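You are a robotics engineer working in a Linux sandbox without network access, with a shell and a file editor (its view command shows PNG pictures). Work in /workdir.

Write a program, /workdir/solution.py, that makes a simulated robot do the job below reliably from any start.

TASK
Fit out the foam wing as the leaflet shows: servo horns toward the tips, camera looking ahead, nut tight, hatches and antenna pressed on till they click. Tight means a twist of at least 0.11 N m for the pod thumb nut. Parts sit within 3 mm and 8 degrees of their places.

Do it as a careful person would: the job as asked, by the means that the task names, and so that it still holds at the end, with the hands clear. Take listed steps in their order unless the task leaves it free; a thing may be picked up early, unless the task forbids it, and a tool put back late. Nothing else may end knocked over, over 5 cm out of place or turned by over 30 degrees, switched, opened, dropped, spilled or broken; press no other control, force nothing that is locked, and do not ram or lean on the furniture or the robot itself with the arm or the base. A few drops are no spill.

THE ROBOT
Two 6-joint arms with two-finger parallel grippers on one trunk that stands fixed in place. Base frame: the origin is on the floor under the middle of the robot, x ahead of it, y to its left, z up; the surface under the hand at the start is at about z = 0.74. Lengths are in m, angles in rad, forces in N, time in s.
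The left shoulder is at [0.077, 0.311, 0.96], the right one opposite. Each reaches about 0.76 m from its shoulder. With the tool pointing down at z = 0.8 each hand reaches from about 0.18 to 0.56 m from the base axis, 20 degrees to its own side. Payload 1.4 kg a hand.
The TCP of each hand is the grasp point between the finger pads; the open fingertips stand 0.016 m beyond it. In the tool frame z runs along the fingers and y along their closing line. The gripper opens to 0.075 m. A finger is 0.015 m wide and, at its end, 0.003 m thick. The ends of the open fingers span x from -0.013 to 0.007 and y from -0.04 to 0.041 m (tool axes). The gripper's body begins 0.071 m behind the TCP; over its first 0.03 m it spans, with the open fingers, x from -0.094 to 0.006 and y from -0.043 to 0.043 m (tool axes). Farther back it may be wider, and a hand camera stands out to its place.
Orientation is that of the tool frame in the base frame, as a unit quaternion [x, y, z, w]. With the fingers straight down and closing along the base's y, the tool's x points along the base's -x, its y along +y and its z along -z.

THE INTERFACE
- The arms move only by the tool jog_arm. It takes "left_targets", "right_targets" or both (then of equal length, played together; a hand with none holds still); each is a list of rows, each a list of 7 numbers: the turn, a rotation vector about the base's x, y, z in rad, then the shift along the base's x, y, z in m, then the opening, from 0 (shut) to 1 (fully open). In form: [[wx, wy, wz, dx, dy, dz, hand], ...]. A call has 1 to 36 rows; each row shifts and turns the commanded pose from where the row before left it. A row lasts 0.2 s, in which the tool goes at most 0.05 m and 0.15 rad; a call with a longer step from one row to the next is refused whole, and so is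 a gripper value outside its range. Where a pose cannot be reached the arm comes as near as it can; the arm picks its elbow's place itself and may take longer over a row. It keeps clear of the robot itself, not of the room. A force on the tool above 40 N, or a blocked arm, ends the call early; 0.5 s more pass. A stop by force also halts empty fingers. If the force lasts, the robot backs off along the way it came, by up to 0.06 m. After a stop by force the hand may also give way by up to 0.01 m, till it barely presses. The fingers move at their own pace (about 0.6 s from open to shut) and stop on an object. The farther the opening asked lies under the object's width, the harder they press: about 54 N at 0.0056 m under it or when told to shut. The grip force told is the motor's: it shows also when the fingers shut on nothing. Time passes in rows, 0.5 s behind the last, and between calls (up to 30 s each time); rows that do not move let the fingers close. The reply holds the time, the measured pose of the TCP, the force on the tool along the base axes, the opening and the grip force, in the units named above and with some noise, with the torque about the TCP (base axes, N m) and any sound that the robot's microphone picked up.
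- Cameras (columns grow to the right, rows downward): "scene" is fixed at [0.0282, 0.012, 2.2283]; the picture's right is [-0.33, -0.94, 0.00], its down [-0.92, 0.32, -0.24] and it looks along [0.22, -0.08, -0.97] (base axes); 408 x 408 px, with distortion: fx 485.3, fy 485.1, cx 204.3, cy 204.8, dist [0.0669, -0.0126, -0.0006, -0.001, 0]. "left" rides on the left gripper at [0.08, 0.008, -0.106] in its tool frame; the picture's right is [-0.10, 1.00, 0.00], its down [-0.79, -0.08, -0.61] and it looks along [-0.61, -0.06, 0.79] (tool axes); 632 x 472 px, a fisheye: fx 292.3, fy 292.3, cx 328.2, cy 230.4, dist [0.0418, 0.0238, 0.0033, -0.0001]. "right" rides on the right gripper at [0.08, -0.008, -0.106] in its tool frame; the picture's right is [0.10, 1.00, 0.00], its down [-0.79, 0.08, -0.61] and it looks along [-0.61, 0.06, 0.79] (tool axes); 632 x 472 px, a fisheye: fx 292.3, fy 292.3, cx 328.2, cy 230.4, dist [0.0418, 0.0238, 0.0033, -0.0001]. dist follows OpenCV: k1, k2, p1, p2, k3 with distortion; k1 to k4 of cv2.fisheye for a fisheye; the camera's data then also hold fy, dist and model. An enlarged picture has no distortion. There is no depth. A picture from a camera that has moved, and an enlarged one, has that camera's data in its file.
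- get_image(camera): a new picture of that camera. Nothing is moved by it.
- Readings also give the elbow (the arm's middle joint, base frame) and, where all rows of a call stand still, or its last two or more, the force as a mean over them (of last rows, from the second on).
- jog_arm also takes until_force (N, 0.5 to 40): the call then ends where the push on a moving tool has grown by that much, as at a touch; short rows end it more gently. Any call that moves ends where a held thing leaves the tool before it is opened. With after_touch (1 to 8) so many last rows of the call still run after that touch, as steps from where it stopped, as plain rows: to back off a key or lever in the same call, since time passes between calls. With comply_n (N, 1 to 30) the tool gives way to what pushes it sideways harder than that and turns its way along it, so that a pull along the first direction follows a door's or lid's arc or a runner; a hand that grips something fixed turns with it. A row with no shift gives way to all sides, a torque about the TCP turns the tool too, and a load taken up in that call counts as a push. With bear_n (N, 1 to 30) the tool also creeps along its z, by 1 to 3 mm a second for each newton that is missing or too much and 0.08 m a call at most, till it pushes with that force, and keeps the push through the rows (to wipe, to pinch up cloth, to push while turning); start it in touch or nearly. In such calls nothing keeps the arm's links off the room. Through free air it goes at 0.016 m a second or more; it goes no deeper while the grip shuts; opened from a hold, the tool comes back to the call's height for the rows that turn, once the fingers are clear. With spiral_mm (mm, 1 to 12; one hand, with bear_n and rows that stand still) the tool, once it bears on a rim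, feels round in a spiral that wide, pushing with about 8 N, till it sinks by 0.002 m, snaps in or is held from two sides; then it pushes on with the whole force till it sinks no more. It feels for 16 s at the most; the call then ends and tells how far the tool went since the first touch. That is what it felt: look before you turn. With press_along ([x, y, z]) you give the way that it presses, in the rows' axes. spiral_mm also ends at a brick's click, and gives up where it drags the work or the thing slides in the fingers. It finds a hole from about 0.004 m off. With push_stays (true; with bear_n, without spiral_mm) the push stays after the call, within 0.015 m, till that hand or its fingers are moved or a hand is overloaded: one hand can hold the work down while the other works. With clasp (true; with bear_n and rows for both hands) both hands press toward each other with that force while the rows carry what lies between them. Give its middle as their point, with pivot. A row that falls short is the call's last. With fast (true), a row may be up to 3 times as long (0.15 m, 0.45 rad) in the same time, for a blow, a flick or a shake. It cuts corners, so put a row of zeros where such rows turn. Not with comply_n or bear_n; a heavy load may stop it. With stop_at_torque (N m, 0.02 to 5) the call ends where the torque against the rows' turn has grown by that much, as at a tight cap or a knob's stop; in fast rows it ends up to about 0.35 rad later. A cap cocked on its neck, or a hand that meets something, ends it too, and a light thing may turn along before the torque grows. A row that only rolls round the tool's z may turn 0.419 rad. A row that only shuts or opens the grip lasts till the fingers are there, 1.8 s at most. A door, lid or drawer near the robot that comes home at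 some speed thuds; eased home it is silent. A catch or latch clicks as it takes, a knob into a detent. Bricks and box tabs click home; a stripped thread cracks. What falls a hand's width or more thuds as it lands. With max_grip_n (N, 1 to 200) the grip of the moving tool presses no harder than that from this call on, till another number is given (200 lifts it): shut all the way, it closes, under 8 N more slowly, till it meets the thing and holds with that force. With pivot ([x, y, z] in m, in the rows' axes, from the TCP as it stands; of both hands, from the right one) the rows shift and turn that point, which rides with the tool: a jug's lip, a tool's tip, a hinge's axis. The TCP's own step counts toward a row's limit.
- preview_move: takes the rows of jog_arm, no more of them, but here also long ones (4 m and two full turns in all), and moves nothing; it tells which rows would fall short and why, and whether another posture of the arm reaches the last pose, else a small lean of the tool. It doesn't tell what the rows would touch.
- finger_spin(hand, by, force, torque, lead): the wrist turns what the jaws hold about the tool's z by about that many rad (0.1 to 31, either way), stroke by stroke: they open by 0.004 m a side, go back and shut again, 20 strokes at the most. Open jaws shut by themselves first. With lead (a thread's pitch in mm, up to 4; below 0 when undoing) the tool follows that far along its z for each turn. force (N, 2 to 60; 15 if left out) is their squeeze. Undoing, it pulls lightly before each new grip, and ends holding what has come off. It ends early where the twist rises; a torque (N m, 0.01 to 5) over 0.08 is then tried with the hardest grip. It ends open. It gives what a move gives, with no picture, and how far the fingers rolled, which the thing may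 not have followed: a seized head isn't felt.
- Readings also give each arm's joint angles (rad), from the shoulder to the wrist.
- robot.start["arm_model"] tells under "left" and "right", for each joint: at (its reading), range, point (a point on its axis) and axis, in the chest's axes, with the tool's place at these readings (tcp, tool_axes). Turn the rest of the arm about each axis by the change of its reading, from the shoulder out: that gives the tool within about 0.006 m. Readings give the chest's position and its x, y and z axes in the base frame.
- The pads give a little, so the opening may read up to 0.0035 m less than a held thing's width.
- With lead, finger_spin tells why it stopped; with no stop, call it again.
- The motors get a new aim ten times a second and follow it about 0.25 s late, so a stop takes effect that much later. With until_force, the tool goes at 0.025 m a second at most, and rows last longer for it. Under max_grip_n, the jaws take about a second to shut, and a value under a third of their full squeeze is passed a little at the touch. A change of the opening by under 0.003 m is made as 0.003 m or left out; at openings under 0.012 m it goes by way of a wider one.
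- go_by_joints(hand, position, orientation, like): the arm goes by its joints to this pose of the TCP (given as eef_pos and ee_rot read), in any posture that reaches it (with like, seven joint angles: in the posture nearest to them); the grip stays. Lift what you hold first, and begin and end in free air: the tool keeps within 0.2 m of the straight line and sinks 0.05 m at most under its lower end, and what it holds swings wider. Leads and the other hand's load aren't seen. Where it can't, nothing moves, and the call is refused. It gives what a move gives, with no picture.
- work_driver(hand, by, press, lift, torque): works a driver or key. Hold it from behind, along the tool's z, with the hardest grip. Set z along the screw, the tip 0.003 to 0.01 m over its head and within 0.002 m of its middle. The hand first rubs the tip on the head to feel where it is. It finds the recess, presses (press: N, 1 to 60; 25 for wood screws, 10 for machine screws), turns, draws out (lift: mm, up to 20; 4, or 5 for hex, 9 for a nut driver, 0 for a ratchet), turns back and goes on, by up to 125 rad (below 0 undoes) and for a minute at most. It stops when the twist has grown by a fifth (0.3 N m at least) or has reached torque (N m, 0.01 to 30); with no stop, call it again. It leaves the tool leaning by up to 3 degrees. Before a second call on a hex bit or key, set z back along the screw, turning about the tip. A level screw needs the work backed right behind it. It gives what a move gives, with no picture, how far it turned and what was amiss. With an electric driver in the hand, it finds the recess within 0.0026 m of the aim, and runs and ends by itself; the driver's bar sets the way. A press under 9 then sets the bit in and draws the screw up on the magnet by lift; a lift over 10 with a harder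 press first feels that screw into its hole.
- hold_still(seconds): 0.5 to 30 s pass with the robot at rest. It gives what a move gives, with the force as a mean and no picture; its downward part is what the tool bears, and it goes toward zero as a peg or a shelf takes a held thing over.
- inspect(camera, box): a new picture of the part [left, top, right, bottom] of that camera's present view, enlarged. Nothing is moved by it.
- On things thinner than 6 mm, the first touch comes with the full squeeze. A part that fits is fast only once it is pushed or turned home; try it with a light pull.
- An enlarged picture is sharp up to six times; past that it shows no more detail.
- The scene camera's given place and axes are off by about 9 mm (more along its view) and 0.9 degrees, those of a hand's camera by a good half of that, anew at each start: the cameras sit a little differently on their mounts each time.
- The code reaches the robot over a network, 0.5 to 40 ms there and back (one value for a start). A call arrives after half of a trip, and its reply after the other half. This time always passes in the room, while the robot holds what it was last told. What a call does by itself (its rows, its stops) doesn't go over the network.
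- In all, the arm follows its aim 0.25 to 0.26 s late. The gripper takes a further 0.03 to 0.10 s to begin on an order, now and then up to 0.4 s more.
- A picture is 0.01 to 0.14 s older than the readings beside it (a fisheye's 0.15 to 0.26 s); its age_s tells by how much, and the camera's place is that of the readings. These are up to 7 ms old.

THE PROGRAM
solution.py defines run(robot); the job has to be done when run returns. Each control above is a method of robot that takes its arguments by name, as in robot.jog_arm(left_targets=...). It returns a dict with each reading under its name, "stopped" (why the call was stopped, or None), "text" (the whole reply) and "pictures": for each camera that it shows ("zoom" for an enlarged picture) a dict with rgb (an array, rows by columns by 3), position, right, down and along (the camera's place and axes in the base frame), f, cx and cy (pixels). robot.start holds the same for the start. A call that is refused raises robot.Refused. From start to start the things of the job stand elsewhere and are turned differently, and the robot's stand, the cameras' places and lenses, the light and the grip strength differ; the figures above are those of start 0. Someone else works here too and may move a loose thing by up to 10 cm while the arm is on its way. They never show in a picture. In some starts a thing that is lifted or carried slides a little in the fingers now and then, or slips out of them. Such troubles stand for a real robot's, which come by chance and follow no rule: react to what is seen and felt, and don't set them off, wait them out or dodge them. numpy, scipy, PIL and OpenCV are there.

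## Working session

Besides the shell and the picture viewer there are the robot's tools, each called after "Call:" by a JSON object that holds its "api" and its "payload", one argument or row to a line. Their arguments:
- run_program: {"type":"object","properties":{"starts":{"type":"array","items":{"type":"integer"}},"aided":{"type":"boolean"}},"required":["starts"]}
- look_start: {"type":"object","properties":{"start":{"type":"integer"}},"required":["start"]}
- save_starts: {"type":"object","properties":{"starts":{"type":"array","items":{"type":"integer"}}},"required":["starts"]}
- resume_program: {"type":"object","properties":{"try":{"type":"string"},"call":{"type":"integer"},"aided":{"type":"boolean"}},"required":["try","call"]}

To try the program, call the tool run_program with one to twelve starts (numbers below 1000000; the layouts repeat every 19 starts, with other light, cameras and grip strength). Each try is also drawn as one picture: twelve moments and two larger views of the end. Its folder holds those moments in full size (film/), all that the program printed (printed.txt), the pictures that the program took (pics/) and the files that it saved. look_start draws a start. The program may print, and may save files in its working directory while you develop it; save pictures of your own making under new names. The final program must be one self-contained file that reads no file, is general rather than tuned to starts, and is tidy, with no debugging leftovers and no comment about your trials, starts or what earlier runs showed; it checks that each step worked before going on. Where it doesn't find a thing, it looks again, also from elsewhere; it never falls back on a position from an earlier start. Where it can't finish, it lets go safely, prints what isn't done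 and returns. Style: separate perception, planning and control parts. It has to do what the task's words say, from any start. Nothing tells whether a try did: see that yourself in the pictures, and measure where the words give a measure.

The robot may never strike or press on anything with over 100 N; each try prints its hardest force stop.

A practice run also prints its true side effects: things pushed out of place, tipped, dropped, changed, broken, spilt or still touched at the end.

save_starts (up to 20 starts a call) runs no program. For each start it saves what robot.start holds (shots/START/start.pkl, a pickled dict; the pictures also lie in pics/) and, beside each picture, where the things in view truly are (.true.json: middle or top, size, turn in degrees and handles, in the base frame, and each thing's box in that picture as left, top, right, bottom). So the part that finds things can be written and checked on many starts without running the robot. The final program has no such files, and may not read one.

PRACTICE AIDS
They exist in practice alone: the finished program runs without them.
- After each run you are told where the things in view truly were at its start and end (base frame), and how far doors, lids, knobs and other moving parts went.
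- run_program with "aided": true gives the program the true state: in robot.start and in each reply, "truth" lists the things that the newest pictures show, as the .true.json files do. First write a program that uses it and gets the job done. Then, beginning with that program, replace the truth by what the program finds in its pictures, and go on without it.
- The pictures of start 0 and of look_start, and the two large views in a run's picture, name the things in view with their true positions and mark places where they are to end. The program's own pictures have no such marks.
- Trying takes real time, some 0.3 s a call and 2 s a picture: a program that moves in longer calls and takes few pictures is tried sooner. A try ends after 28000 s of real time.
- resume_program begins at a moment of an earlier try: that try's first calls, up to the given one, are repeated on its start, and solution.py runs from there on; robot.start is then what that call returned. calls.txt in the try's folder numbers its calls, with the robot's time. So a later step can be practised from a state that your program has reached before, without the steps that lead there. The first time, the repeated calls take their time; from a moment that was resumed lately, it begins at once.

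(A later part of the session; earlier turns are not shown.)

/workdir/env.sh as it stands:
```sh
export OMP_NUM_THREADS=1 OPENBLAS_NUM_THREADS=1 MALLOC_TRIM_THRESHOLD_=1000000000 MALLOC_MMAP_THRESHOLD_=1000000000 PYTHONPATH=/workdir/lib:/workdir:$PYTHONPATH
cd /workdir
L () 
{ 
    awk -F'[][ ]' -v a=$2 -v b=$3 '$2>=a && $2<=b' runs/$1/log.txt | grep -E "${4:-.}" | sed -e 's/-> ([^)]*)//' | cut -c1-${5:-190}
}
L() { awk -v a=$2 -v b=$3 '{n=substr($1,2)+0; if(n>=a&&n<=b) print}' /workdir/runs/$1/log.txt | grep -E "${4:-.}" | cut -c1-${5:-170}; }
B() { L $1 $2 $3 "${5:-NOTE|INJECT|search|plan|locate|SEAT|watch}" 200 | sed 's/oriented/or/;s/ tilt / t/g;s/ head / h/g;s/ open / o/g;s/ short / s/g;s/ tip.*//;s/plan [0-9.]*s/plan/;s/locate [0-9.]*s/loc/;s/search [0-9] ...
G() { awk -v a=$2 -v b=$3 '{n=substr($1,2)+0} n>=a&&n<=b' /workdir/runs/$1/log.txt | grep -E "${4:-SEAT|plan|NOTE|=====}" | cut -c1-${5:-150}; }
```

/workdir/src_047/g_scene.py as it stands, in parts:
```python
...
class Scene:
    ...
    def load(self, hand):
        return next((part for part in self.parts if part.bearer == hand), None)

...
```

Call:
{"api": "run_program", "payload": {
  "starts": [1024,1025,1026,1027,1028,1029,1030,1031,1032,1033,1034,1035]
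}}

```text
start 1024: the program ran to its end; ended at 1077 s after 797 calls; force stops 0; side effects: none; picture: runs/047_start1024/film.png
truly, at the start (base frame, m): foam wing middle [0.353, -0.169, 0.758], turned -89.0 degrees; carbon spar middle [0.385, -0.444, 0.75], turned -2.0 degrees; wing battery middle [0.256, 0.22, 0.756], turned -90.0 degrees; radio receiver middle [0.236, 0.16, 0.751], turned -90.0 degrees; autopilot module middle [0.336, 0.22, 0.752], turned -90.0 degrees; motor driver middle [0.284, 0.171, 0.751], turned 110.0 degrees; wing camera middle [0.38, 0.166, 0.757], turned 41.0 degrees; satellite receiver middle [0.336, 0.158, 0.752], turned -90.0 degrees; video transmitter middle [0.394, 0.22, 0.755], turned -90.0 degrees; servo middle [0.24, 0.106, 0.756], turned -90.0 degrees; servo middle [0.296, 0.106, 0.756], turned -90.0 degrees; wing fin middle [0.371, 0.108, 0.783], turned -90.0 degrees; wing fin middle [0.453, 0.108, 0.783], turned -90.0 degrees; motor pod middle [0.448, 0.19, 0.759], turned -90.0 degrees; nose hatch middle [0.314, -0.502, 0.753], turned -92.0 degrees; tail hatch middle [0.482, -0.561, 0.752], turned -77.0 degrees
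truly, at the end (base frame, m): foam wing middle [0.361, -0.166, 0.758], turned -90.0 degrees; carbon spar middle [0.379, -0.165, 0.756], turned 90.0 degrees; wing camera middle [0.232, -0.166, 0.772], turned -90.0 degrees; satellite receiver middle [0.348, -0.093, 0.762], turned -90.0 degrees; video transmitter middle [0.348, -0.238, 0.764], turned -90.0 degrees; servo middle [0.422, -0.043, 0.758], turned 90.0 degrees; servo middle [0.422, -0.287, 0.758], turned -90.0 degrees; wing fin middle [0.446, -0.367, 0.782], turned -89.0 degrees; wing fin middle [0.445, 0.037, 0.782], turned -90.0 degrees; motor pod middle [0.489, -0.165, 0.782], turned -91.0 degrees; nose hatch middle [0.312, -0.166, 0.777], turned -90.0 degrees; tail hatch middle [0.418, -0.166, 0.775], turned -90.0 degrees; pod thumb nut middle [0.467, -0.165, 0.777], turned -34.0 degrees; stubby antenna middle [0.348, -0.238, 0.79], turned 102.0 degrees; hatch tray middle [0.375, -0.511, 0.746], turned -91.0 degrees; wing gear tray middle [0.344, 0.17, 0.749], turned -90.0 degrees
A step went wrong: the fingers did not close on the nut
The wing is fitted out.

start 1025: the program ran to its end; ended at 930 s after 678 calls; force stops 0; side effects: none; picture: runs/047_start1025/film.png
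truly, at the start (base frame, m): foam wing middle [0.336, 0.031, 0.758], turned -92.0 degrees; carbon spar middle [0.333, -0.239, 0.75], turned -1.0 degrees; wing battery middle [0.267, 0.445, 0.756], turned -97.0 degrees; radio receiver middle [0.24, 0.388, 0.751], turned -97.0 degrees; autopilot module middle [0.336, 0.436, 0.752], turned -13.0 degrees; motor driver middle [0.284, 0.382, 0.751], turned -97.0 degrees; wing camera middle [0.397, 0.367, 0.757], turned -97.0 degrees; satellite receiver middle [0.339, 0.374, 0.752], turned -97.0 degrees; video transmitter middle [0.404, 0.428, 0.755], turned -97.0 degrees; servo middle [0.225, 0.334, 0.756], turned -104.0 degrees; servo middle [0.294, 0.327, 0.756], turned -97.0 degrees; wing fin middle [0.368, 0.32, 0.783], turned -97.0 degrees; wing fin middle [0.45, 0.31, 0.783], turned -97.0 degrees; motor pod middle [0.454, 0.392, 0.759], turned -97.0 degrees; nose hatch middle [0.262, -0.297, 0.753], turned -91.0 degrees; tail hatch middle [0.39, -0.3, 0.752], turned -91.0 degrees
truly, at the end (base frame, m): foam wing middle [0.34, 0.044, 0.758], turned -91.0 degrees; carbon spar middle [0.358, 0.044, 0.756], turned 89.0 degrees; wing camera middle [0.211, 0.047, 0.772], turned -91.0 degrees; satellite receiver middle [0.327, 0.116, 0.762], turned 89.0 degrees; video transmitter middle [0.325, -0.028, 0.764], turned 89.0 degrees; servo middle [0.403, 0.165, 0.758], turned 89.0 degrees; servo middle [0.398, -0.079, 0.758], turned -91.0 degrees; wing fin middle [0.428, 0.243, 0.782], turned -91.0 degrees; wing fin middle [0.421, -0.16, 0.782], turned -91.0 degrees; motor pod middle [0.468, 0.042, 0.782], turned -90.0 degrees; nose hatch middle [0.291, 0.045, 0.777], turned -91.0 degrees; tail hatch middle [0.397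, 0.043, 0.775], turned -91.0 degrees; pod thumb nut middle [0.446, 0.042, 0.777], turned -71.0 degrees; stubby antenna middle [0.325, -0.028, 0.79], turned 97.0 degrees; wing gear tray middle [0.349, 0.385, 0.749], turned -97.0 degrees; hatch tray middle [0.324, -0.306, 0.746], turned -91.0 degrees
The wing is fitted out.

start 1026: the program ran to its end; ended at 919 s after 706 calls; force stops 0; side effects: none; picture: runs/047_start1026/film.png
truly, at the start (base frame, m): foam wing middle [0.391, -0.112, 0.758], turned -89.0 degrees; carbon spar middle [0.407, -0.395, 0.75], turned -2.0 degrees; wing battery middle [0.315, 0.284, 0.756], turned -93.0 degrees; radio receiver middle [0.283, 0.213, 0.751], turned 99.0 degrees; autopilot module middle [0.394, 0.28, 0.752], turned -93.0 degrees; motor driver middle [0.335, 0.223, 0.751], turned -93.0 degrees; wing camera middle [0.449, 0.215, 0.757], turned -93.0 degrees; satellite receiver middle [0.391, 0.218, 0.752], turned -93.0 degrees; video transmitter middle [0.452, 0.277, 0.755], turned -93.0 degrees; servo middle [0.293, 0.171, 0.756], turned -93.0 degrees; servo middle [0.349, 0.168, 0.756], turned -93.0 degrees; wing fin middle [0.424, 0.166, 0.783], turned -93.0 degrees; wing fin middle [0.505, 0.162, 0.783], turned -93.0 degrees; motor pod middle [0.505, 0.244, 0.759], turned -93.0 degrees; nose hatch middle [0.334, -0.452, 0.753], turned -92.0 degrees; tail hatch middle [0.462, -0.457, 0.752], turned -92.0 degrees
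truly, at the end (base frame, m): foam wing middle [0.391, -0.106, 0.758], turned -92.0 degrees; carbon spar middle [0.409, -0.107, 0.756], turned 88.0 degrees; wing camera middle [0.262, -0.101, 0.772], turned -92.0 degrees; satellite receiver middle [0.38, -0.033, 0.762], turned 178.0 degrees; video transmitter middle [0.376, -0.177, 0.764], turned 88.0 degrees; servo middle [0.447, -0.23, 0.758], turned -92.0 degrees; servo middle [0.456, 0.014, 0.758], turned 88.0 degrees; wing fin middle [0.468, -0.311, 0.782], turned -93.0 degrees; wing fin middle [0.483, 0.093, 0.782], turned -92.0 degrees; motor pod middle [0.519, -0.111, 0.782], turned -93.0 degrees; nose hatch middle [0.342, -0.104, 0.777], turned -92.0 degrees; tail hatch middle [0.448, -0.108, 0.775], turned -93.0 degrees; pod thumb nut middle [0.497, -0.11, 0.777], turned -107.0 degrees; stubby antenna middle [0.376, -0.177, 0.79], turned 113.0 degrees; hatch tray middle [0.396, -0.462, 0.746], turned -92.0 degrees; wing gear tray middle [0.4, 0.229, 0.749], turned -93.0 degrees
The wing is fitted out.

start 1027: the program ran to its end; ended at 924 s after 706 calls; force stops 0; side effects: none; picture: runs/047_start1027/film.png
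truly, at the start (base frame, m): foam wing middle [0.381, -0.07, 0.758], turned -89.0 degrees; carbon spar middle [0.389, -0.355, 0.75], turned -3.0 degrees; wing battery middle [0.304, 0.315, 0.756], turned -88.0 degrees; radio receiver middle [0.287, 0.255, 0.751], turned -88.0 degrees; autopilot module middle [0.384, 0.319, 0.752], turned -88.0 degrees; motor driver middle [0.331, 0.256, 0.751], turned -88.0 degrees; wing camera middle [0.431, 0.266, 0.757], turned -174.0 degrees; satellite receiver middle [0.387, 0.257, 0.752], turned -88.0 degrees; video transmitter middle [0.442, 0.321, 0.755], turned -88.0 degrees; servo middle [0.293, 0.201, 0.756], turned -88.0 degrees; servo middle [0.349, 0.203, 0.756], turned -88.0 degrees; wing fin middle [0.424, 0.208, 0.783], turned -88.0 degrees; wing fin middle [0.506, 0.212, 0.783], turned -88.0 degrees; motor pod middle [0.498, 0.293, 0.759], turned -88.0 degrees; nose hatch middle [0.38, -0.42, 0.753], turned 83.0 degrees; tail hatch middle [0.489, -0.462, 0.752], turned -18.0 degrees
truly, at the end (base frame, m): foam wing middle [0.367, -0.058, 0.758], turned -90.0 degrees; carbon spar middle [0.385, -0.058, 0.756], turned 90.0 degrees; wing camera middle [0.238, -0.056, 0.772], turned -90.0 degrees; satellite receiver middle [0.354, 0.014, 0.762], turned 180.0 degrees; video transmitter middle [0.354, -0.13, 0.764], turned -90.0 degrees; servo middle [0.427, -0.18, 0.758], turned -90.0 degrees; servo middle [0.429, 0.063, 0.758], turned 90.0 degrees; wing fin middle [0.45, -0.26, 0.782], turned -91.0 degrees; wing fin middle [0.453, 0.144, 0.782], turned -90.0 degrees; motor pod middle [0.495, -0.059, 0.782], turned -92.0 degrees; nose hatch middle [0.318, -0.057, 0.777], turned 90.0 degrees; tail hatch middle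 [0.424, -0.058, 0.775], turned -90.0 degrees; pod thumb nut middle [0.473, -0.058, 0.777], turned -6.0 degrees; stubby antenna middle [0.354, -0.13, 0.79], turned 91.0 degrees; hatch tray middle [0.378, -0.422, 0.746], turned -93.0 degrees; wing gear tray middle [0.394, 0.269, 0.749], turned -88.0 degrees
A step went wrong: the fingers did not get around the nut
The wing is fitted out.

start 1028: the program ran to its end; ended at 1293 s after 993 calls; force stops 0; side effects: none; picture: runs/047_start1028/film.png
truly, at the start (base frame, m): foam wing middle [0.433, -0.173, 0.758], turned -85.0 degrees; carbon spar middle [0.452, -0.452, 0.75], turned 0.0 degrees; wing battery middle [0.356, 0.22, 0.756], turned -90.0 degrees; radio receiver middle [0.336, 0.16, 0.751], turned -90.0 degrees; autopilot module middle [0.436, 0.22, 0.752], turned -90.0 degrees; motor driver middle [0.38, 0.16, 0.751], turned -90.0 degrees; wing camera middle [0.483, 0.162, 0.757], turned 176.0 degrees; satellite receiver middle [0.421, 0.169, 0.752], turned 163.0 degrees; video transmitter middle [0.494, 0.22, 0.755], turned -90.0 degrees; servo middle [0.34, 0.106, 0.756], turned -90.0 degrees; servo middle [0.396, 0.106, 0.756], turned -90.0 degrees; wing fin middle [0.471, 0.108, 0.783], turned -90.0 degrees; wing fin middle [0.553, 0.108, 0.783], turned -90.0 degrees; motor pod middle [0.548, 0.19, 0.759], turned -90.0 degrees; nose hatch middle [0.382, -0.512, 0.753], turned -90.0 degrees; tail hatch middle [0.492, -0.512, 0.752], turned 68.0 degrees
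truly, at the end (base frame, m): foam wing middle [0.359, -0.163, 0.758], turned -94.0 degrees; carbon spar middle [0.377, -0.164, 0.756], turned 87.0 degrees; wing camera middle [0.23, -0.155, 0.772], turned -93.0 degrees; satellite receiver middle [0.35, -0.09, 0.762], turned 176.0 degrees; video transmitter middle [0.341, -0.235, 0.764], turned -94.0 degrees; servo middle [0.413, -0.288, 0.758], turned -94.0 degrees; servo middle [0.427, -0.045, 0.758], turned 86.0 degrees; wing fin middle [0.43, -0.371, 0.782], turned -94.0 degrees; wing fin middle [0.456, 0.031, 0.782], turned -94.0 degrees; motor pod middle [0.487, -0.171, 0.782], turned -94.0 degrees; nose hatch middle [0.31, -0.16, 0.777], turned -94.0 degrees; tail hatch middle [0.416, -0.167, 0.775], turned 86.0 degrees; pod thumb nut middle [0.465, -0.17, 0.777], turned -108.0 degrees; stubby antenna middle [0.341, -0.235, 0.79], turned 125.0 degrees; hatch tray middle [0.444, -0.52, 0.746], turned -90.0 degrees; wing gear tray middle [0.444, 0.169, 0.749], turned -90.0 degrees
A step went wrong: the fingers did not close on the nut
The wing is fitted out.

start 1029: the program ran to its end; ended at 1439 s after 1012 calls; force stops 0; side effects: none; picture: runs/047_start1029/film.png
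truly, at the start (base frame, m): foam wing middle [0.446, -0.122, 0.758], turned -94.0 degrees; carbon spar middle [0.455, -0.425, 0.75], turned 11.0 degrees; wing battery middle [0.354, 0.285, 0.756], turned 79.0 degrees; radio receiver middle [0.336, 0.21, 0.751], turned -90.0 degrees; autopilot module middle [0.428, 0.205, 0.752], turned -14.0 degrees; motor driver middle [0.484, 0.196, 0.751], turned -60.0 degrees; wing camera middle [0.536, 0.205, 0.757], turned -113.0 degrees; satellite receiver middle [0.32, 0.162, 0.752], turned 163.0 degrees; video transmitter middle [0.479, 0.287, 0.755], turned 8.0 degrees; servo middle [0.374, 0.215, 0.756], turned -38.0 degrees; servo middle [0.379, 0.17, 0.756], turned -120.0 degrees; wing fin middle [0.471, 0.158, 0.783], turned -90.0 degrees; wing fin middle [0.553, 0.158, 0.783], turned -90.0 degrees; motor pod middle [0.744, 0.179, 0.755], turned -72.0 degrees; nose hatch middle [0.398, -0.497, 0.753], turned -79.0 degrees; tail hatch middle [0.523, -0.473, 0.752], turned -79.0 degrees
truly, at the end (base frame, m): foam wing middle [0.377, -0.137, 0.758], turned -101.0 degrees; carbon spar middle [0.394, -0.14, 0.756], turned 79.0 degrees; wing camera middle [0.25, -0.113, 0.772], turned -101.0 degrees; satellite receiver middle [0.377, -0.063, 0.762], turned -11.0 degrees; video transmitter middle [0.351, -0.206, 0.764], turned -100.0 degrees; servo middle [0.414, -0.267, 0.758], turned -101.0 degrees; servo middle [0.459, -0.028, 0.758], turned 79.0 degrees; wing fin middle [0.423, -0.351, 0.782], turned -101.0 degrees; wing fin middle [0.497, 0.047, 0.782], turned -100.0 degrees; motor pod middle [0.503, -0.16, 0.782], turned -102.0 degrees; nose hatch middle [0.329, -0.128, 0.777], turned -101.0 degrees; tail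 hatch middle [0.433, -0.147, 0.775], turned -101.0 degrees; pod thumb nut middle [0.481, -0.156, 0.777], turned 110.0 degrees; stubby antenna middle [0.351, -0.206, 0.79], turned 83.0 degrees; hatch tray middle [0.46, -0.493, 0.746], turned -79.0 degrees; wing gear tray middle [0.444, 0.22, 0.749], turned -90.0 degrees
A step went wrong: the servo does not go in
A step went wrong: the receiver cannot be put in as it is held
A step went wrong: the fingers did not close on the motor driver
A step went wrong: the motor driver cannot be put in as it is held
The wing is fitted out.

start 1030: the program ran to its end; ended at 1175 s after 859 calls; force stops 0; side effects: none; picture: runs/047_start1030/film.png
truly, at the start (base frame, m): foam wing middle [0.413, -0.072, 0.758], turned -88.0 degrees; carbon spar middle [0.417, -0.386, 0.75], turned -3.0 degrees; wing battery middle [0.306, 0.32, 0.756], turned -90.0 degrees; radio receiver middle [0.287, 0.274, 0.751], turned -71.0 degrees; autopilot module middle [0.329, 0.265, 0.752], turned -76.0 degrees; motor driver middle [0.214, 0.228, 0.747], turned 89.0 degrees; wing camera middle [0.444, 0.258, 0.757], turned -90.0 degrees; satellite receiver middle [0.386, 0.258, 0.752], turned -90.0 degrees; video transmitter middle [0.444, 0.32, 0.755], turned -90.0 degrees; servo middle [0.279, 0.198, 0.756], turned -179.0 degrees; servo middle [0.346, 0.206, 0.756], turned -90.0 degrees; wing fin middle [0.421, 0.208, 0.783], turned -90.0 degrees; wing fin middle [0.503, 0.208, 0.783], turned -90.0 degrees; motor pod middle [0.498, 0.29, 0.759], turned -90.0 degrees; nose hatch middle [0.328, -0.469, 0.753], turned 157.0 degrees; tail hatch middle [0.458, -0.45, 0.752], turned 76.0 degrees
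truly, at the end (base frame, m): foam wing middle [0.368, -0.074, 0.758], turned -89.0 degrees; carbon spar middle [0.385, -0.073, 0.756], turned 91.0 degrees; wing camera middle [0.239, -0.076, 0.772], turned -89.0 degrees; video transmitter middle [0.355, -0.147, 0.764], turned 91.0 degrees; servo middle [0.426, 0.05, 0.758], turned 91.0 degrees; servo middle [0.431, -0.195, 0.758], turned -89.0 degrees; wing fin middle [0.455, -0.275, 0.782], turned -90.0 degrees; wing fin middle [0.449, 0.13, 0.782], turned -89.0 degrees; motor pod middle [0.496, -0.072, 0.782], turned -90.0 degrees; nose hatch middle [0.319, -0.075, 0.777], turned 91.0 degrees; tail hatch middle [0.425, -0.073, 0.775], turned 91.0 degrees; pod thumb nut middle [0.474, -0.072, 0.777], turned -123.0 degrees; stubby antenna middle [0.355, -0.147, 0.79], turned 108.0 degrees; hatch tray middle [0.405, -0.454, 0.746], turned -93.0 degrees; wing gear tray middle [0.394, 0.27, 0.749], turned -90.0 degrees
A step went wrong: the motor driver cannot be put in as it is held
A step went wrong: the nose hatch slipped out of the fingers
The wing is fitted out.

start 1031: the program ran to its end; ended at 958 s after 697 calls; force stops 0; side effects: none; picture: runs/047_start1031/film.png
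truly, at the start (base frame, m): foam wing middle [0.418, -0.121, 0.758], turned -92.0 degrees; carbon spar middle [0.41, -0.392, 0.75], turned 0.0 degrees; wing battery middle [0.321, 0.281, 0.756], turned 79.0 degrees; radio receiver middle [0.291, 0.188, 0.751], turned 20.0 degrees; autopilot module middle [0.386, 0.27, 0.752], turned -90.0 degrees; motor driver middle [0.33, 0.21, 0.751], turned -90.0 degrees; wing camera middle [0.444, 0.208, 0.757], turned -90.0 degrees; satellite receiver middle [0.386, 0.208, 0.752], turned -90.0 degrees; video transmitter middle [0.347, 0.147, 0.755], turned -89.0 degrees; servo middle [0.279, 0.15, 0.756], turned -1.0 degrees; servo middle [0.236, 0.323, 0.752], turned -125.0 degrees; wing fin middle [0.421, 0.158, 0.783], turned -90.0 degrees; wing fin middle [0.503, 0.158, 0.783], turned -90.0 degrees; motor pod middle [0.498, 0.24, 0.759], turned -90.0 degrees; nose hatch middle [0.34, -0.452, 0.753], turned -90.0 degrees; tail hatch middle [0.468, -0.453, 0.752], turned -90.0 degrees
truly, at the end (base frame, m): foam wing middle [0.385, -0.116, 0.758], turned -88.0 degrees; carbon spar middle [0.403, -0.115, 0.756], turned 92.0 degrees; wing camera middle [0.255, -0.121, 0.772], turned -88.0 degrees; satellite receiver middle [0.37, -0.044, 0.762], turned 92.0 degrees; video transmitter middle [0.375, -0.188, 0.764], turned -88.0 degrees; servo middle [0.442, 0.009, 0.758], turned 92.0 degrees; servo middle [0.45, -0.235, 0.758], turned -88.0 degrees; wing fin middle [0.477, -0.314, 0.782], turned -88.0 degrees; wing fin middle [0.462, 0.089, 0.782], turned -88.0 degrees; motor pod middle [0.513, -0.111, 0.782], turned -89.0 degrees; nose hatch middle [0.336, -0.118, 0.777], turned -88.0 degrees; tail hatch middle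 [0.442, -0.114, 0.775], turned -88.0 degrees; pod thumb nut middle [0.491, -0.112, 0.777], turned -53.0 degrees; stubby antenna middle [0.375, -0.188, 0.79], turned 143.0 degrees; hatch tray middle [0.402, -0.458, 0.746], turned -90.0 degrees; wing gear tray middle [0.394, 0.22, 0.749], turned -90.0 degrees
The wing is fitted out.

start 1032: the program ran to its end; ended at 996 s after 745 calls; force stops 0; side effects: none; picture: runs/047_start1032/film.png
truly, at the start (base frame, m): foam wing middle [0.459, -0.018, 0.758], turned -88.0 degrees; carbon spar middle [0.46, -0.304, 0.75], turned -3.0 degrees; wing battery middle [0.356, 0.37, 0.756], turned -90.0 degrees; radio receiver middle [0.336, 0.31, 0.751], turned -90.0 degrees; autopilot module middle [0.425, 0.382, 0.752], turned -81.0 degrees; motor driver middle [0.39, 0.312, 0.751], turned 96.0 degrees; wing camera middle [0.482, 0.324, 0.757], turned -96.0 degrees; satellite receiver middle [0.436, 0.308, 0.752], turned -90.0 degrees; video transmitter middle [0.494, 0.37, 0.755], turned -90.0 degrees; servo middle [0.34, 0.256, 0.756], turned -90.0 degrees; servo middle [0.396, 0.256, 0.756], turned -90.0 degrees; wing fin middle [0.471, 0.258, 0.783], turned -90.0 degrees; wing fin middle [0.553, 0.258, 0.783], turned -90.0 degrees; motor pod middle [0.548, 0.34, 0.759], turned -90.0 degrees; nose hatch middle [0.387, -0.36, 0.753], turned -93.0 degrees; tail hatch middle [0.515, -0.367, 0.752], turned -93.0 degrees
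truly, at the end (base frame, m): foam wing middle [0.362, -0.019, 0.758], turned -89.0 degrees; carbon spar middle [0.379, -0.019, 0.756], turned 91.0 degrees; wing camera middle [0.232, -0.023, 0.772], turned -89.0 degrees; satellite receiver middle [0.347, 0.052, 0.762], turned -179.0 degrees; video transmitter middle [0.351, -0.092, 0.764], turned 92.0 degrees; servo middle [0.419, 0.104, 0.758], turned 91.0 degrees; servo middle [0.425, -0.14, 0.758], turned -89.0 degrees; wing fin middle [0.451, -0.22, 0.782], turned -89.0 degrees; wing fin middle [0.442, 0.185, 0.782], turned -89.0 degrees; motor pod middle [0.489, -0.016, 0.782], turned -89.0 degrees; nose hatch middle [0.313, -0.02, 0.777], turned -89.0 degrees; tail hatch middle [0.419, -0.018, 0.775], turned -89.0 degrees; pod thumb nut middle [0.468, -0.017, 0.777], turned 113.0 degrees; stubby antenna middle [0.351, -0.092, 0.79], turned 124.0 degrees; hatch tray middle [0.448, -0.371, 0.746], turned -93.0 degrees; wing gear tray middle [0.444, 0.32, 0.749], turned -90.0 degrees
The wing is fitted out.

start 1033: the program ran to its end; ended at 987 s after 722 calls; force stops 0; side effects: none; picture: runs/047_start1033/film.png
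truly, at the start (base frame, m): foam wing middle [0.344, -0.067, 0.758], turned -89.0 degrees; carbon spar middle [0.379, -0.374, 0.75], turned 8.0 degrees; wing battery middle [0.256, 0.32, 0.756], turned -90.0 degrees; radio receiver middle [0.236, 0.243, 0.751], turned -150.0 degrees; autopilot module middle [0.346, 0.32, 0.752], turned -21.0 degrees; motor driver middle [0.274, 0.372, 0.747], turned -174.0 degrees; wing camera middle [0.189, 0.265, 0.753], turned 94.0 degrees; satellite receiver middle [0.336, 0.258, 0.752], turned -90.0 degrees; video transmitter middle [0.394, 0.32, 0.755], turned -90.0 degrees; servo middle [0.24, 0.206, 0.756], turned -90.0 degrees; servo middle [0.296, 0.206, 0.756], turned -90.0 degrees; wing fin middle [0.371, 0.208, 0.783], turned -90.0 degrees; wing fin middle [0.453, 0.208, 0.783], turned -90.0 degrees; motor pod middle [0.448, 0.29, 0.759], turned -90.0 degrees; nose hatch middle [0.318, -0.443, 0.753], turned -82.0 degrees; tail hatch middle [0.486, -0.414, 0.752], turned 81.0 degrees
truly, at the end (base frame, m): foam wing middle [0.342, -0.055, 0.758], turned -86.0 degrees; carbon spar middle [0.36, -0.053, 0.756], turned 94.0 degrees; wing camera middle [0.214, -0.064, 0.772], turned -86.0 degrees; satellite receiver middle [0.324, 0.016, 0.762], turned -176.0 degrees; video transmitter middle [0.335, -0.128, 0.764], turned 94.0 degrees; servo middle [0.412, -0.172, 0.758], turned -86.0 degrees; servo middle [0.394, 0.072, 0.758], turned 94.0 degrees; wing fin middle [0.441, -0.25, 0.782], turned -86.0 degrees; wing fin middle [0.412, 0.153, 0.782], turned -86.0 degrees; motor pod middle [0.47, -0.046, 0.782], turned -87.0 degrees; nose hatch middle [0.293, -0.058, 0.777], turned -86.0 degrees; tail hatch middle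 [0.399, -0.051, 0.775], turned 94.0 degrees; pod thumb nut middle [0.448, -0.047, 0.777], turned 164.0 degrees; stubby antenna middle [0.335, -0.128, 0.79], turned 107.0 degrees; hatch tray middle [0.38, -0.442, 0.746], turned -82.0 degrees; wing gear tray middle [0.344, 0.271, 0.749], turned -89.0 degrees
The wing is fitted out.

start 1034: the program ran to its end; ended at 1011 s after 722 calls; force stops 0; side effects: none; picture: runs/047_start1034/film.png
truly, at the start (base frame, m): foam wing middle [0.471, -0.03, 0.758], turned -90.0 degrees; carbon spar middle [0.462, -0.336, 0.75], turned 0.0 degrees; wing battery middle [0.386, 0.406, 0.756], turned -102.0 degrees; radio receiver middle [0.354, 0.351, 0.751], turned -102.0 degrees; autopilot module middle [0.469, 0.374, 0.752], turned -52.0 degrees; motor driver middle [0.396, 0.342, 0.751], turned -102.0 degrees; wing camera middle [0.507, 0.316, 0.757], turned -102.0 degrees; satellite receiver middle [0.451, 0.328, 0.752], turned -102.0 degrees; video transmitter middle [0.521, 0.376, 0.755], turned -102.0 degrees; servo middle [0.346, 0.298, 0.756], turned -102.0 degrees; servo middle [0.385, 0.287, 0.756], turned 40.0 degrees; wing fin middle [0.474, 0.272, 0.783], turned -102.0 degrees; wing fin middle [0.554, 0.254, 0.783], turned -102.0 degrees; motor pod middle [0.567, 0.335, 0.759], turned -102.0 degrees; nose hatch middle [0.391, -0.396, 0.753], turned -90.0 degrees; tail hatch middle [0.551, -0.456, 0.752], turned -71.0 degrees
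truly, at the end (base frame, m): foam wing middle [0.381, -0.014, 0.758], turned -93.0 degrees; carbon spar middle [0.398, -0.015, 0.756], turned 87.0 degrees; wing camera middle [0.252, -0.007, 0.772], turned -93.0 degrees; satellite receiver middle [0.371, 0.059, 0.762], turned 177.0 degrees; video transmitter middle [0.364, -0.085, 0.764], turned 87.0 degrees; servo middle [0.435, -0.139, 0.758], turned -93.0 degrees; servo middle [0.448, 0.105, 0.758], turned 87.0 degrees; wing fin middle [0.454, -0.22, 0.782], turned -94.0 degrees; wing fin middle [0.476, 0.184, 0.782], turned -93.0 degrees; motor pod middle [0.508, -0.021, 0.782], turned -95.0 degrees; nose hatch middle [0.332, -0.011, 0.777], turned -93.0 degrees; tail hatch middle [0.438, -0.017, 0.775], turned -93.0 degrees; pod thumb nut middle [0.487, -0.019, 0.777], turned 137.0 degrees; stubby antenna middle [0.364, -0.085, 0.79], turned -141.0 degrees; hatch tray middle [0.453, -0.404, 0.746], turned -90.0 degrees; wing gear tray middle [0.461, 0.338, 0.749], turned -103.0 degrees
A step went wrong: the motor driver slipped out of the fingers
A step went wrong: the antenna slipped out of the fingers
The wing is fitted out.

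start 1035: the program ran to its end; ended at 994 s after 730 calls; force stops 0; side effects: none; picture: runs/047_start1035/film.png
truly, at the start (base frame, m): foam wing middle [0.404, -0.122, 0.758], turned -89.0 degrees; carbon spar middle [0.383, -0.405, 0.75], turned 8.0 degrees; wing battery middle [0.306, 0.276, 0.756], turned -92.0 degrees; radio receiver middle [0.285, 0.217, 0.751], turned -92.0 degrees; autopilot module middle [0.386, 0.274, 0.752], turned -92.0 degrees; motor driver middle [0.329, 0.216, 0.751], turned -92.0 degrees; wing camera middle [0.442, 0.211, 0.757], turned -92.0 degrees; satellite receiver middle [0.385, 0.212, 0.752], turned -92.0 degrees; video transmitter middle [0.444, 0.273, 0.755], turned -92.0 degrees; servo middle [0.287, 0.163, 0.756], turned -92.0 degrees; servo middle [0.343, 0.161, 0.756], turned -92.0 degrees; wing fin middle [0.418, 0.161, 0.783], turned -92.0 degrees; wing fin middle [0.5, 0.159, 0.783], turned -92.0 degrees; motor pod middle [0.497, 0.241, 0.759], turned -92.0 degrees; nose hatch middle [0.322, -0.474, 0.753], turned -82.0 degrees; tail hatch middle [0.499, -0.48, 0.752], turned 175.0 degrees
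truly, at the end (base frame, m): foam wing middle [0.384, -0.114, 0.758], turned -89.0 degrees; carbon spar middle [0.402, -0.113, 0.756], turned 91.0 degrees; wing camera middle [0.255, -0.114, 0.772], turned -89.0 degrees; satellite receiver middle [0.37, -0.042, 0.762], turned 91.0 degrees; video transmitter middle [0.372, -0.186, 0.764], turned -89.0 degrees; servo middle [0.446, -0.235, 0.758], turned -89.0 degrees; servo middle [0.444, 0.009, 0.758], turned 91.0 degrees; wing fin middle [0.47, -0.315, 0.782], turned -90.0 degrees; wing fin middle [0.467, 0.087, 0.782], turned -89.0 degrees; motor pod middle [0.512, -0.112, 0.782], turned -90.0 degrees; nose hatch middle [0.335, -0.114, 0.777], turned -90.0 degrees; tail hatch middle [0.441, -0.113, 0.775], turned 90.0 degrees; pod thumb nut middle [0.49, -0.113, 0.777], turned -86.0 degrees; stubby antenna middle [0.372, -0.186, 0.79], turned -139.0 degrees; hatch tray middle [0.384, -0.472, 0.746], turned -82.0 degrees; wing gear tray middle [0.393, 0.224, 0.749], turned -91.0 degrees
A step went wrong: the left arm did not arrive: it fell short
The wing is fitted out.
```

```bash
cd /workdir; cmp solution.py solution_047.py && echo same; ls runs/047_start1030 runs/047_start1030/film; ls runs/047_start1030/pics | wc -l; ls runs/047_start1030/pics | tail -4; head -c 700 runs/047_start1030/calls.txt; echo; grep -c . runs/047_start1030/calls.txt; cat runs/047_start1030/printed.txt | head; cat show3.py | head -20; sed -n '355,385p' src/c_catalogue.py | cut -c1-150
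```

```text
same
runs/047_start1030:
calls.txt
film
film.png
pics
printed.txt
solution.py

runs/047_start1030/film:
00_0s.png
01_41s.png
02_83s.png
03_122s.png
04_186s.png
05_257s.png
06_407s.png
07_585s.png
08_765s.png
09_896s.png
10_1047s.png
11_1175s.png
586
914_left.json
914_left.png
915_zoom.json
915_zoom.png
1 1.8 s jog_arm
2 2.8 s jog_arm
3 3.1 s get_image
4 3.2 s inspect
5 8.0 s jog_arm
6 8.4 s get_image
7 8.5 s inspect
8 8.5 s inspect
9 16.9 s jog_arm
10 17.3 s get_image
11 17.3 s inspect
12 17.4 s inspect
13 20.6 s jog_arm
14 23.3 s jog_arm
15 23.7 s get_image
16 23.7 s inspect
17 29.8 s jog_arm
18 30.2 s get_image
19 30.2 s inspect
20 30.2 s inspect
21 35.9 s jog_arm
22 39.7 s jog_arm
23 40.1 s get_image
24 41.2 s jog_arm
25 42.2 s jog_arm
26 43.1 s jog_arm
27 43.9 s jog_arm
28 44.6 s jog_arm
29 45.4 s jog_arm
30 47.7 s jog_arm
31 49.5 s jog_arm
32 50.4 s jog_arm
33 51.7 s jog_arm
34 52.1 s get_image
35 57.8 s jog_arm
36 59.5 s jog_arm
37 59.9 s get_image
38 60.0 s inspect
39 61.4 s jog_arm
859
A step went wrong: the motor driver cannot be put in as it is held
A step went wrong: the nose hatch slipped out of the fingers
The wing is fitted out.
import sys,glob,cv2,numpy as np
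size=int(sys.argv[1]); ims=[]
for a in sys.argv[2:]:
    run,calls=a.split(':'); r,s=run.split('_')
    for c in calls.split(','):
        f=glob.glob(f'/workdir/runs/{r}_start{s}/pics/{int(c):03d}_*.png')[0]; im=cv2.imread(f)
        k=size/max(im.shape[:2]); im=cv2.resize(im,None,fx=k,fy=k,interpolation=cv2.INTER_AREA); im=np.pad(im,((0,size-im.shape[0]),(0,size-im.shape[1]),(0,0)))
        cv2.putText(im,f'{s}:{c}',(4,16),0,0.5,(0,255,255),1); ims.append(im)
n=min(len(ims),max(1,1600//size))
while len(ims)%n: ims.append(ims[0]*0)
cv2.imwrite('/workdir/v/a.png',np.vstack([np.hstack(ims[i:i+n]) for i in range(0,len(ims),n)]))
SEATS = [
    Seat("spar", "spar", shift(20, 0, 10), DECK - 10, 13.5, "slot"),
    panel_pocket("left servo", "servo", 63, 122, 6, np.pi),
    panel_pocket("right servo", "servo", 63, -122, 6),
    deck_pocket("battery", "battery", -61.1, 12),
    deck_pocket("autopilot", "autopilot", 46.9, 19),
    deck_pocket("radio receiver", "receiver", -7, 19),
    deck_pocket("motor driver", "motor driver", 75.1, 19),
    panel_pocket("video transmitter", "transmitter", -11, -72, 13),
    panel_pocket("satellite receiver", "satellite", -11, 72, 13),
    Seat("motor pod", "pod", shift(STUD_X, 0, DECK), 10, 3, "stud"),
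    Seat("thumb nut", "nut", shift(STUD_X, 0, DECK + 3.5), 6.5, 4, "thread", leans=(10, 35)),
    Seat("tail hatch", "tail hatch", shift(59, 0, DECK), 5, 3.5, "clips"),
    Seat("nose hatch", "nose hatch", shift(-47, 0, DECK), 5, 3.5, "clips"),
    Seat("antenna", "antenna", shift(-11, -72, 27), 8, 5, "post", leans=(-8, 8)),
    deck_pocket("camera", "camera", -123.2, 19),
    Seat("right fin", "fin", shift(79.2, -202, 3.3), 18.5, 13.5, "slot"),
    Seat("left fin", "fin", shift(79.2, 202, 3.3), 18.5, 13.5, "slot"),
]
NUT_SEAT = next(seat for seat in SEATS if seat.fit == "thread")
```

View /workdir/runs/047_start1030/film.png

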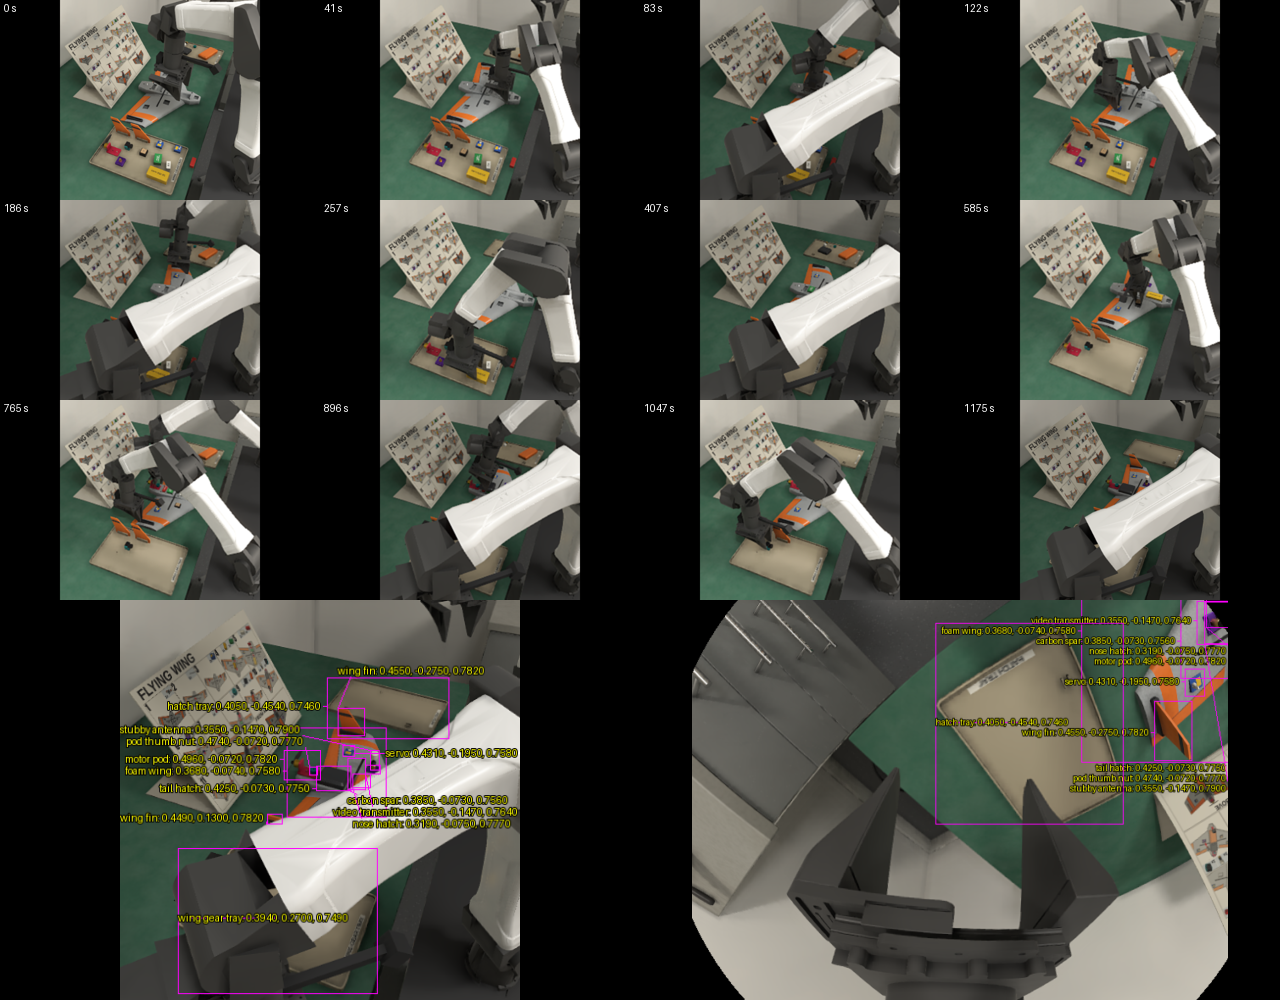

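```bash
cd /workdir; source env.sh; cat > t55.py <<'E'
import numpy as np,glob,json,cv2
# wing, spar, camera, satellite, vtx, servoL, servoR, finL, finR, pod, nose, tail, nut, antenna  (x,y,z,deg)
D={1024:"361,-166,758,-90 379,-165,756,90 232,-166,772,-90 348,-93,762,-90 348,-238,764,-90 422,-43,758,90 422,-287,758,-90 445,37,782,-90 446,-367,782,-89 489,-165,782,-91 312,-166,777,-90 418,-166,775,-90 467,-165,777,-34 348,-238,790,102",
1025:"340,44,758,-91 358,44,756,89 211,47,772,-91 327,116,762,89 325,-28,764,89 403,165,758,89 398,-79,758,-91 428,243,782,-91 421,-160,782,-91 468,42,782,-90 291,45,777,-91 397,43,775,-91 446,42,777,-71 325,-28,790,97",
1026:"391,-106,758,-92 409,-107,756,88 262,-101,772,-92 380,-33,762,178 376,-177,764,88 456,14,758,88 447,-230,758,-92 483,93,782,-92 468,-311,782,-93 519,-111,782,-93 342,-104,777,-92 448,-108,775,-93 497,-110,777,-107 376,-177,790,113",
1027:"367,-58,758,-90 385,-58,756,90 238,-56,772,-90 354,14,762,180 354,-130,764,-90 429,63,758,90 427,-180,758,-90 453,144,782,-90 450,-260,782,-91 495,-59,782,-92 318,-57,777,90 424,-58,775,-90 473,-58,777,-6 354,-130,790,91",
1028:"359,-163,758,-94 377,-164,756,87 230,-155,772,-93 350,-90,762,176 341,-235,764,-94 427,-45,758,86 413,-288,758,-94 456,31,782,-94 430,-371,782,-94 487,-171,782,-94 310,-160,777,-94 416,-167,775,86 465,-170,777,-108 341,-235,790,125",
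1029:"377,-137,758,-101 394,-140,756,79 250,-113,772,-101 377,-63,762,-11 351,-206,764,-100 459,-28,758,79 414,-267,758,-101 497,47,782,-100 423,-351,782,-101 503,-160,782,-102 329,-128,777,-101 433,-147,775,-101 481,-156,777,110 351,-206,790,83",
1030:"368,-74,758,-89 385,-73,756,91 239,-76,772,-89 nan,nan,nan,nan 355,-147,764,91 426,50,758,91 431,-195,758,-89 449,130,782,-89 455,-275,782,-90 496,-72,782,-90 319,-75,777,91 425,-73,775,91 474,-72,777,-123 355,-147,790,108",
1031:"385,-116,758,-88 403,-115,756,92 255,-121,772,-88 370,-44,762,92 375,-188,764,-88 442,9,758,92 450,-235,758,-88 462,89,782,-88 477,-314,782,-88 513,-111,782,-89 336,-118,777,-88 442,-114,775,-88 491,-112,777,-53 375,-188,790,143",
1032:"362,-19,758,-89 379,-19,756,91 232,-23,772,-89 347,52,762,-179 351,-92,764,92 419,104,758,91 425,-140,758,-89 442,185,782,-89 451,-220,782,-89 489,-16,782,-89 313,-20,777,-89 419,-18,775,-89 468,-17,777,113 351,-92,790,124",
1033:"342,-55,758,-86 360,-53,756,94 214,-64,772,-86 324,16,762,-176 335,-128,764,94 394,72,758,94 412,-172,758,-86 412,153,782,-86 441,-250,782,-86 470,-46,782,-87 293,-58,777,-86 399,-51,775,94 448,-47,777,164 335,-128,790,107",
1034:"381,-14,758,-93 398,-15,756,87 252,-7,772,-93 371,59,762,177 364,-85,764,87 448,105,758,87 435,-139,758,-93 476,184,782,-93 454,-220,782,-94 508,-21,782,-95 332,-11,777,-93 438,-17,775,-93 487,-19,777,137 364,-85,790,-141",
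1035:"384,-114,758,-89 402,-113,756,91 255,-114,772,-89 370,-42,762,91 372,-186,764,-89 444,9,758,91 446,-235,758,-89 467,87,782,-89 470,-315,782,-90 512,-112,782,-90 335,-114,777,-90 441,-113,775,90 490,-113,777,-86 372,-186,790,-139"}
names='spar camera satellite vtx servoL servoR finL finR pod nose tail nut antenna'.split()
A={k:np.array([[float(x) for x in p.split(',')] for p in v.split()]) for k,v in D.items()}
rel=[];W={}
for k,a in A.items():
    d=a[7,:2]-a[8,:2]; h=np.arctan2(d[1],d[0])-np.pi/2; R=np.array([[np.cos(h),-np.sin(h)],[np.sin(h),np.cos(h)]])
    W[k]=(a[0,:2]-R@[2,0],R); rel.append(np.c_[(a[1:,:2]-a[0,:2])@R,a[1:,2],(a[1:,3]-a[0,3])%360])
rel=np.array(rel); med=np.nanmedian(rel,0)
for i,n in enumerate(names):
    print(f'{n:10s}',np.round(med[i,:3],1),'worst mm',round(np.nanmax(np.linalg.norm(rel[:,i,:3]-med[i,:3],axis=1)),1),'turns',sorted({int(x) for x in rel[:,i,3] if x==x}) if n not in('nut','antenna') else '')
def proj(j,P):
    q=(P/1000-np.array(j['position']))@np.array([j['right'],j['down'],j['along']]).T
    if j.get('model')=='fisheye' or len(j.get('dist',[]))==4:
        r=np.hypot(q[...,0],q[...,1])+1e-9; t=np.arctan2(r,q[...,2]); t=t*(1+sum(c*t**(2*i+2) for i,c in enumerate(j['dist']))); s=t/r
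    else: s=1/np.maximum(q[...,2],1e-3)
    f=j.get('f',j.get('fx')); return np.stack([j['cx']+f*s*q[...,0],j['cy']+f*s*q[...,1]],-1)
def top(k,f,xs,ys,z):
    j=json.load(open(f[:-3]+'json')); im=cv2.imread(f); o,R=W[k]; x,y=np.meshgrid(xs,ys); P=np.dstack([o+np.dstack([x,y])@R.T,np.full_like(x,z)]); u=proj(j,P).astype('f4')
    return cv2.remap(im,u[...,0],u[...,1],1),j
out=[]
for k in A:
    fs=sorted(glob.glob(f'runs/047_start{k}/pics/*.png'),key=lambda f:int(f.split('/')[-1].split('_')[0])); c=[]
    for f in fs[len(fs)//2:]:
        if 'scene' in f: continue
        t,j=top(k,f,np.arange(-90,100,1.),np.arange(-20,20,1.),772); hsv=cv2.cvtColor(t,cv2.COLOR_BGR2HSV).astype(int); H,S,V=hsv.transpose(2,0,1)
        yel=((H>18)&(H<35)&(S>130)&(V>90))[:,:60].sum(); grn=((H>50)&(H<85)&(S>110)&(V>80))[:,120:155].sum(); red=(((H<8)|(H>172))&(S>130)&(V>60))[:,152:180].sum()
        if yel>500 and grn>150 and red>80 and (V>0).mean()>0.97: c.append(f)
    if not c: print(k,'no view'); out.append(np.zeros((240,630,3),'u1')); continue
    f=c[-1]; t,_=top(k,f,np.arange(-105,105,1/3),np.arange(40,-40,-1/3),772); cv2.putText(t,f'{k}:{f.split("/")[-1]}',(4,16),0,0.5,(0,255,255),1); out.append(t[:240,:630])
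cv2.imwrite('v/a.png',np.vstack([np.hstack(out[i:i+3]) for i in range(0,12,3)]))
k=1030; fs=sorted(glob.glob(f'runs/047_start{k}/pics/*_left.png'),key=lambda f:int(f.split('/')[-1].split('_')[0]))[-6:]
cv2.imwrite('v/b.png',np.vstack([np.hstack([cv2.imread(f) for f in fs[i:i+3]]) for i in (0,3)]))
E
timeout 500 python3 t55.py
```

```text
spar       [1.80e+01 2.00e-01 7.56e+02] worst mm 1.2 turns [180, 181]
camera     [-1.291e+02  2.000e-01  7.720e+02] worst mm 1.7 turns [0, 1]
satellite  [-13.5  72.3 762. ] worst mm 1.2 turns [0, 90, 180, 270]
vtx        [-12.8 -72.2 764. ] worst mm 1.4 turns [0, 1, 180, 181]
servoL     [ 60.8 122.4 758. ] worst mm 1.3 turns [180]
servoR     [  60.7 -121.6  758. ] worst mm 1.3 turns [0]
finL       [ 84.5 202.4 782. ] worst mm 2.5 turns [0, 1]
finR       [  84.5 -201.9  782. ] worst mm 1.2 turns [0, 1, 359]
pod        [1.28e+02 2.00e-01 7.82e+02] worst mm 1.0 turns [0, 1, 358, 359]
nose       [-4.90e+01  1.00e-01  7.77e+02] worst mm 0.5 turns [0, 180, 359]
tail       [ 57.   0. 775.] worst mm 0.5 turns [0, 179, 180, 359]
nut        [1.06e+02 3.00e-01 7.77e+02] worst mm 0.6 turns 
antenna    [-12.8 -72.2 790. ] worst mm 1.4 turns 
1032 no view
1034 no view
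```

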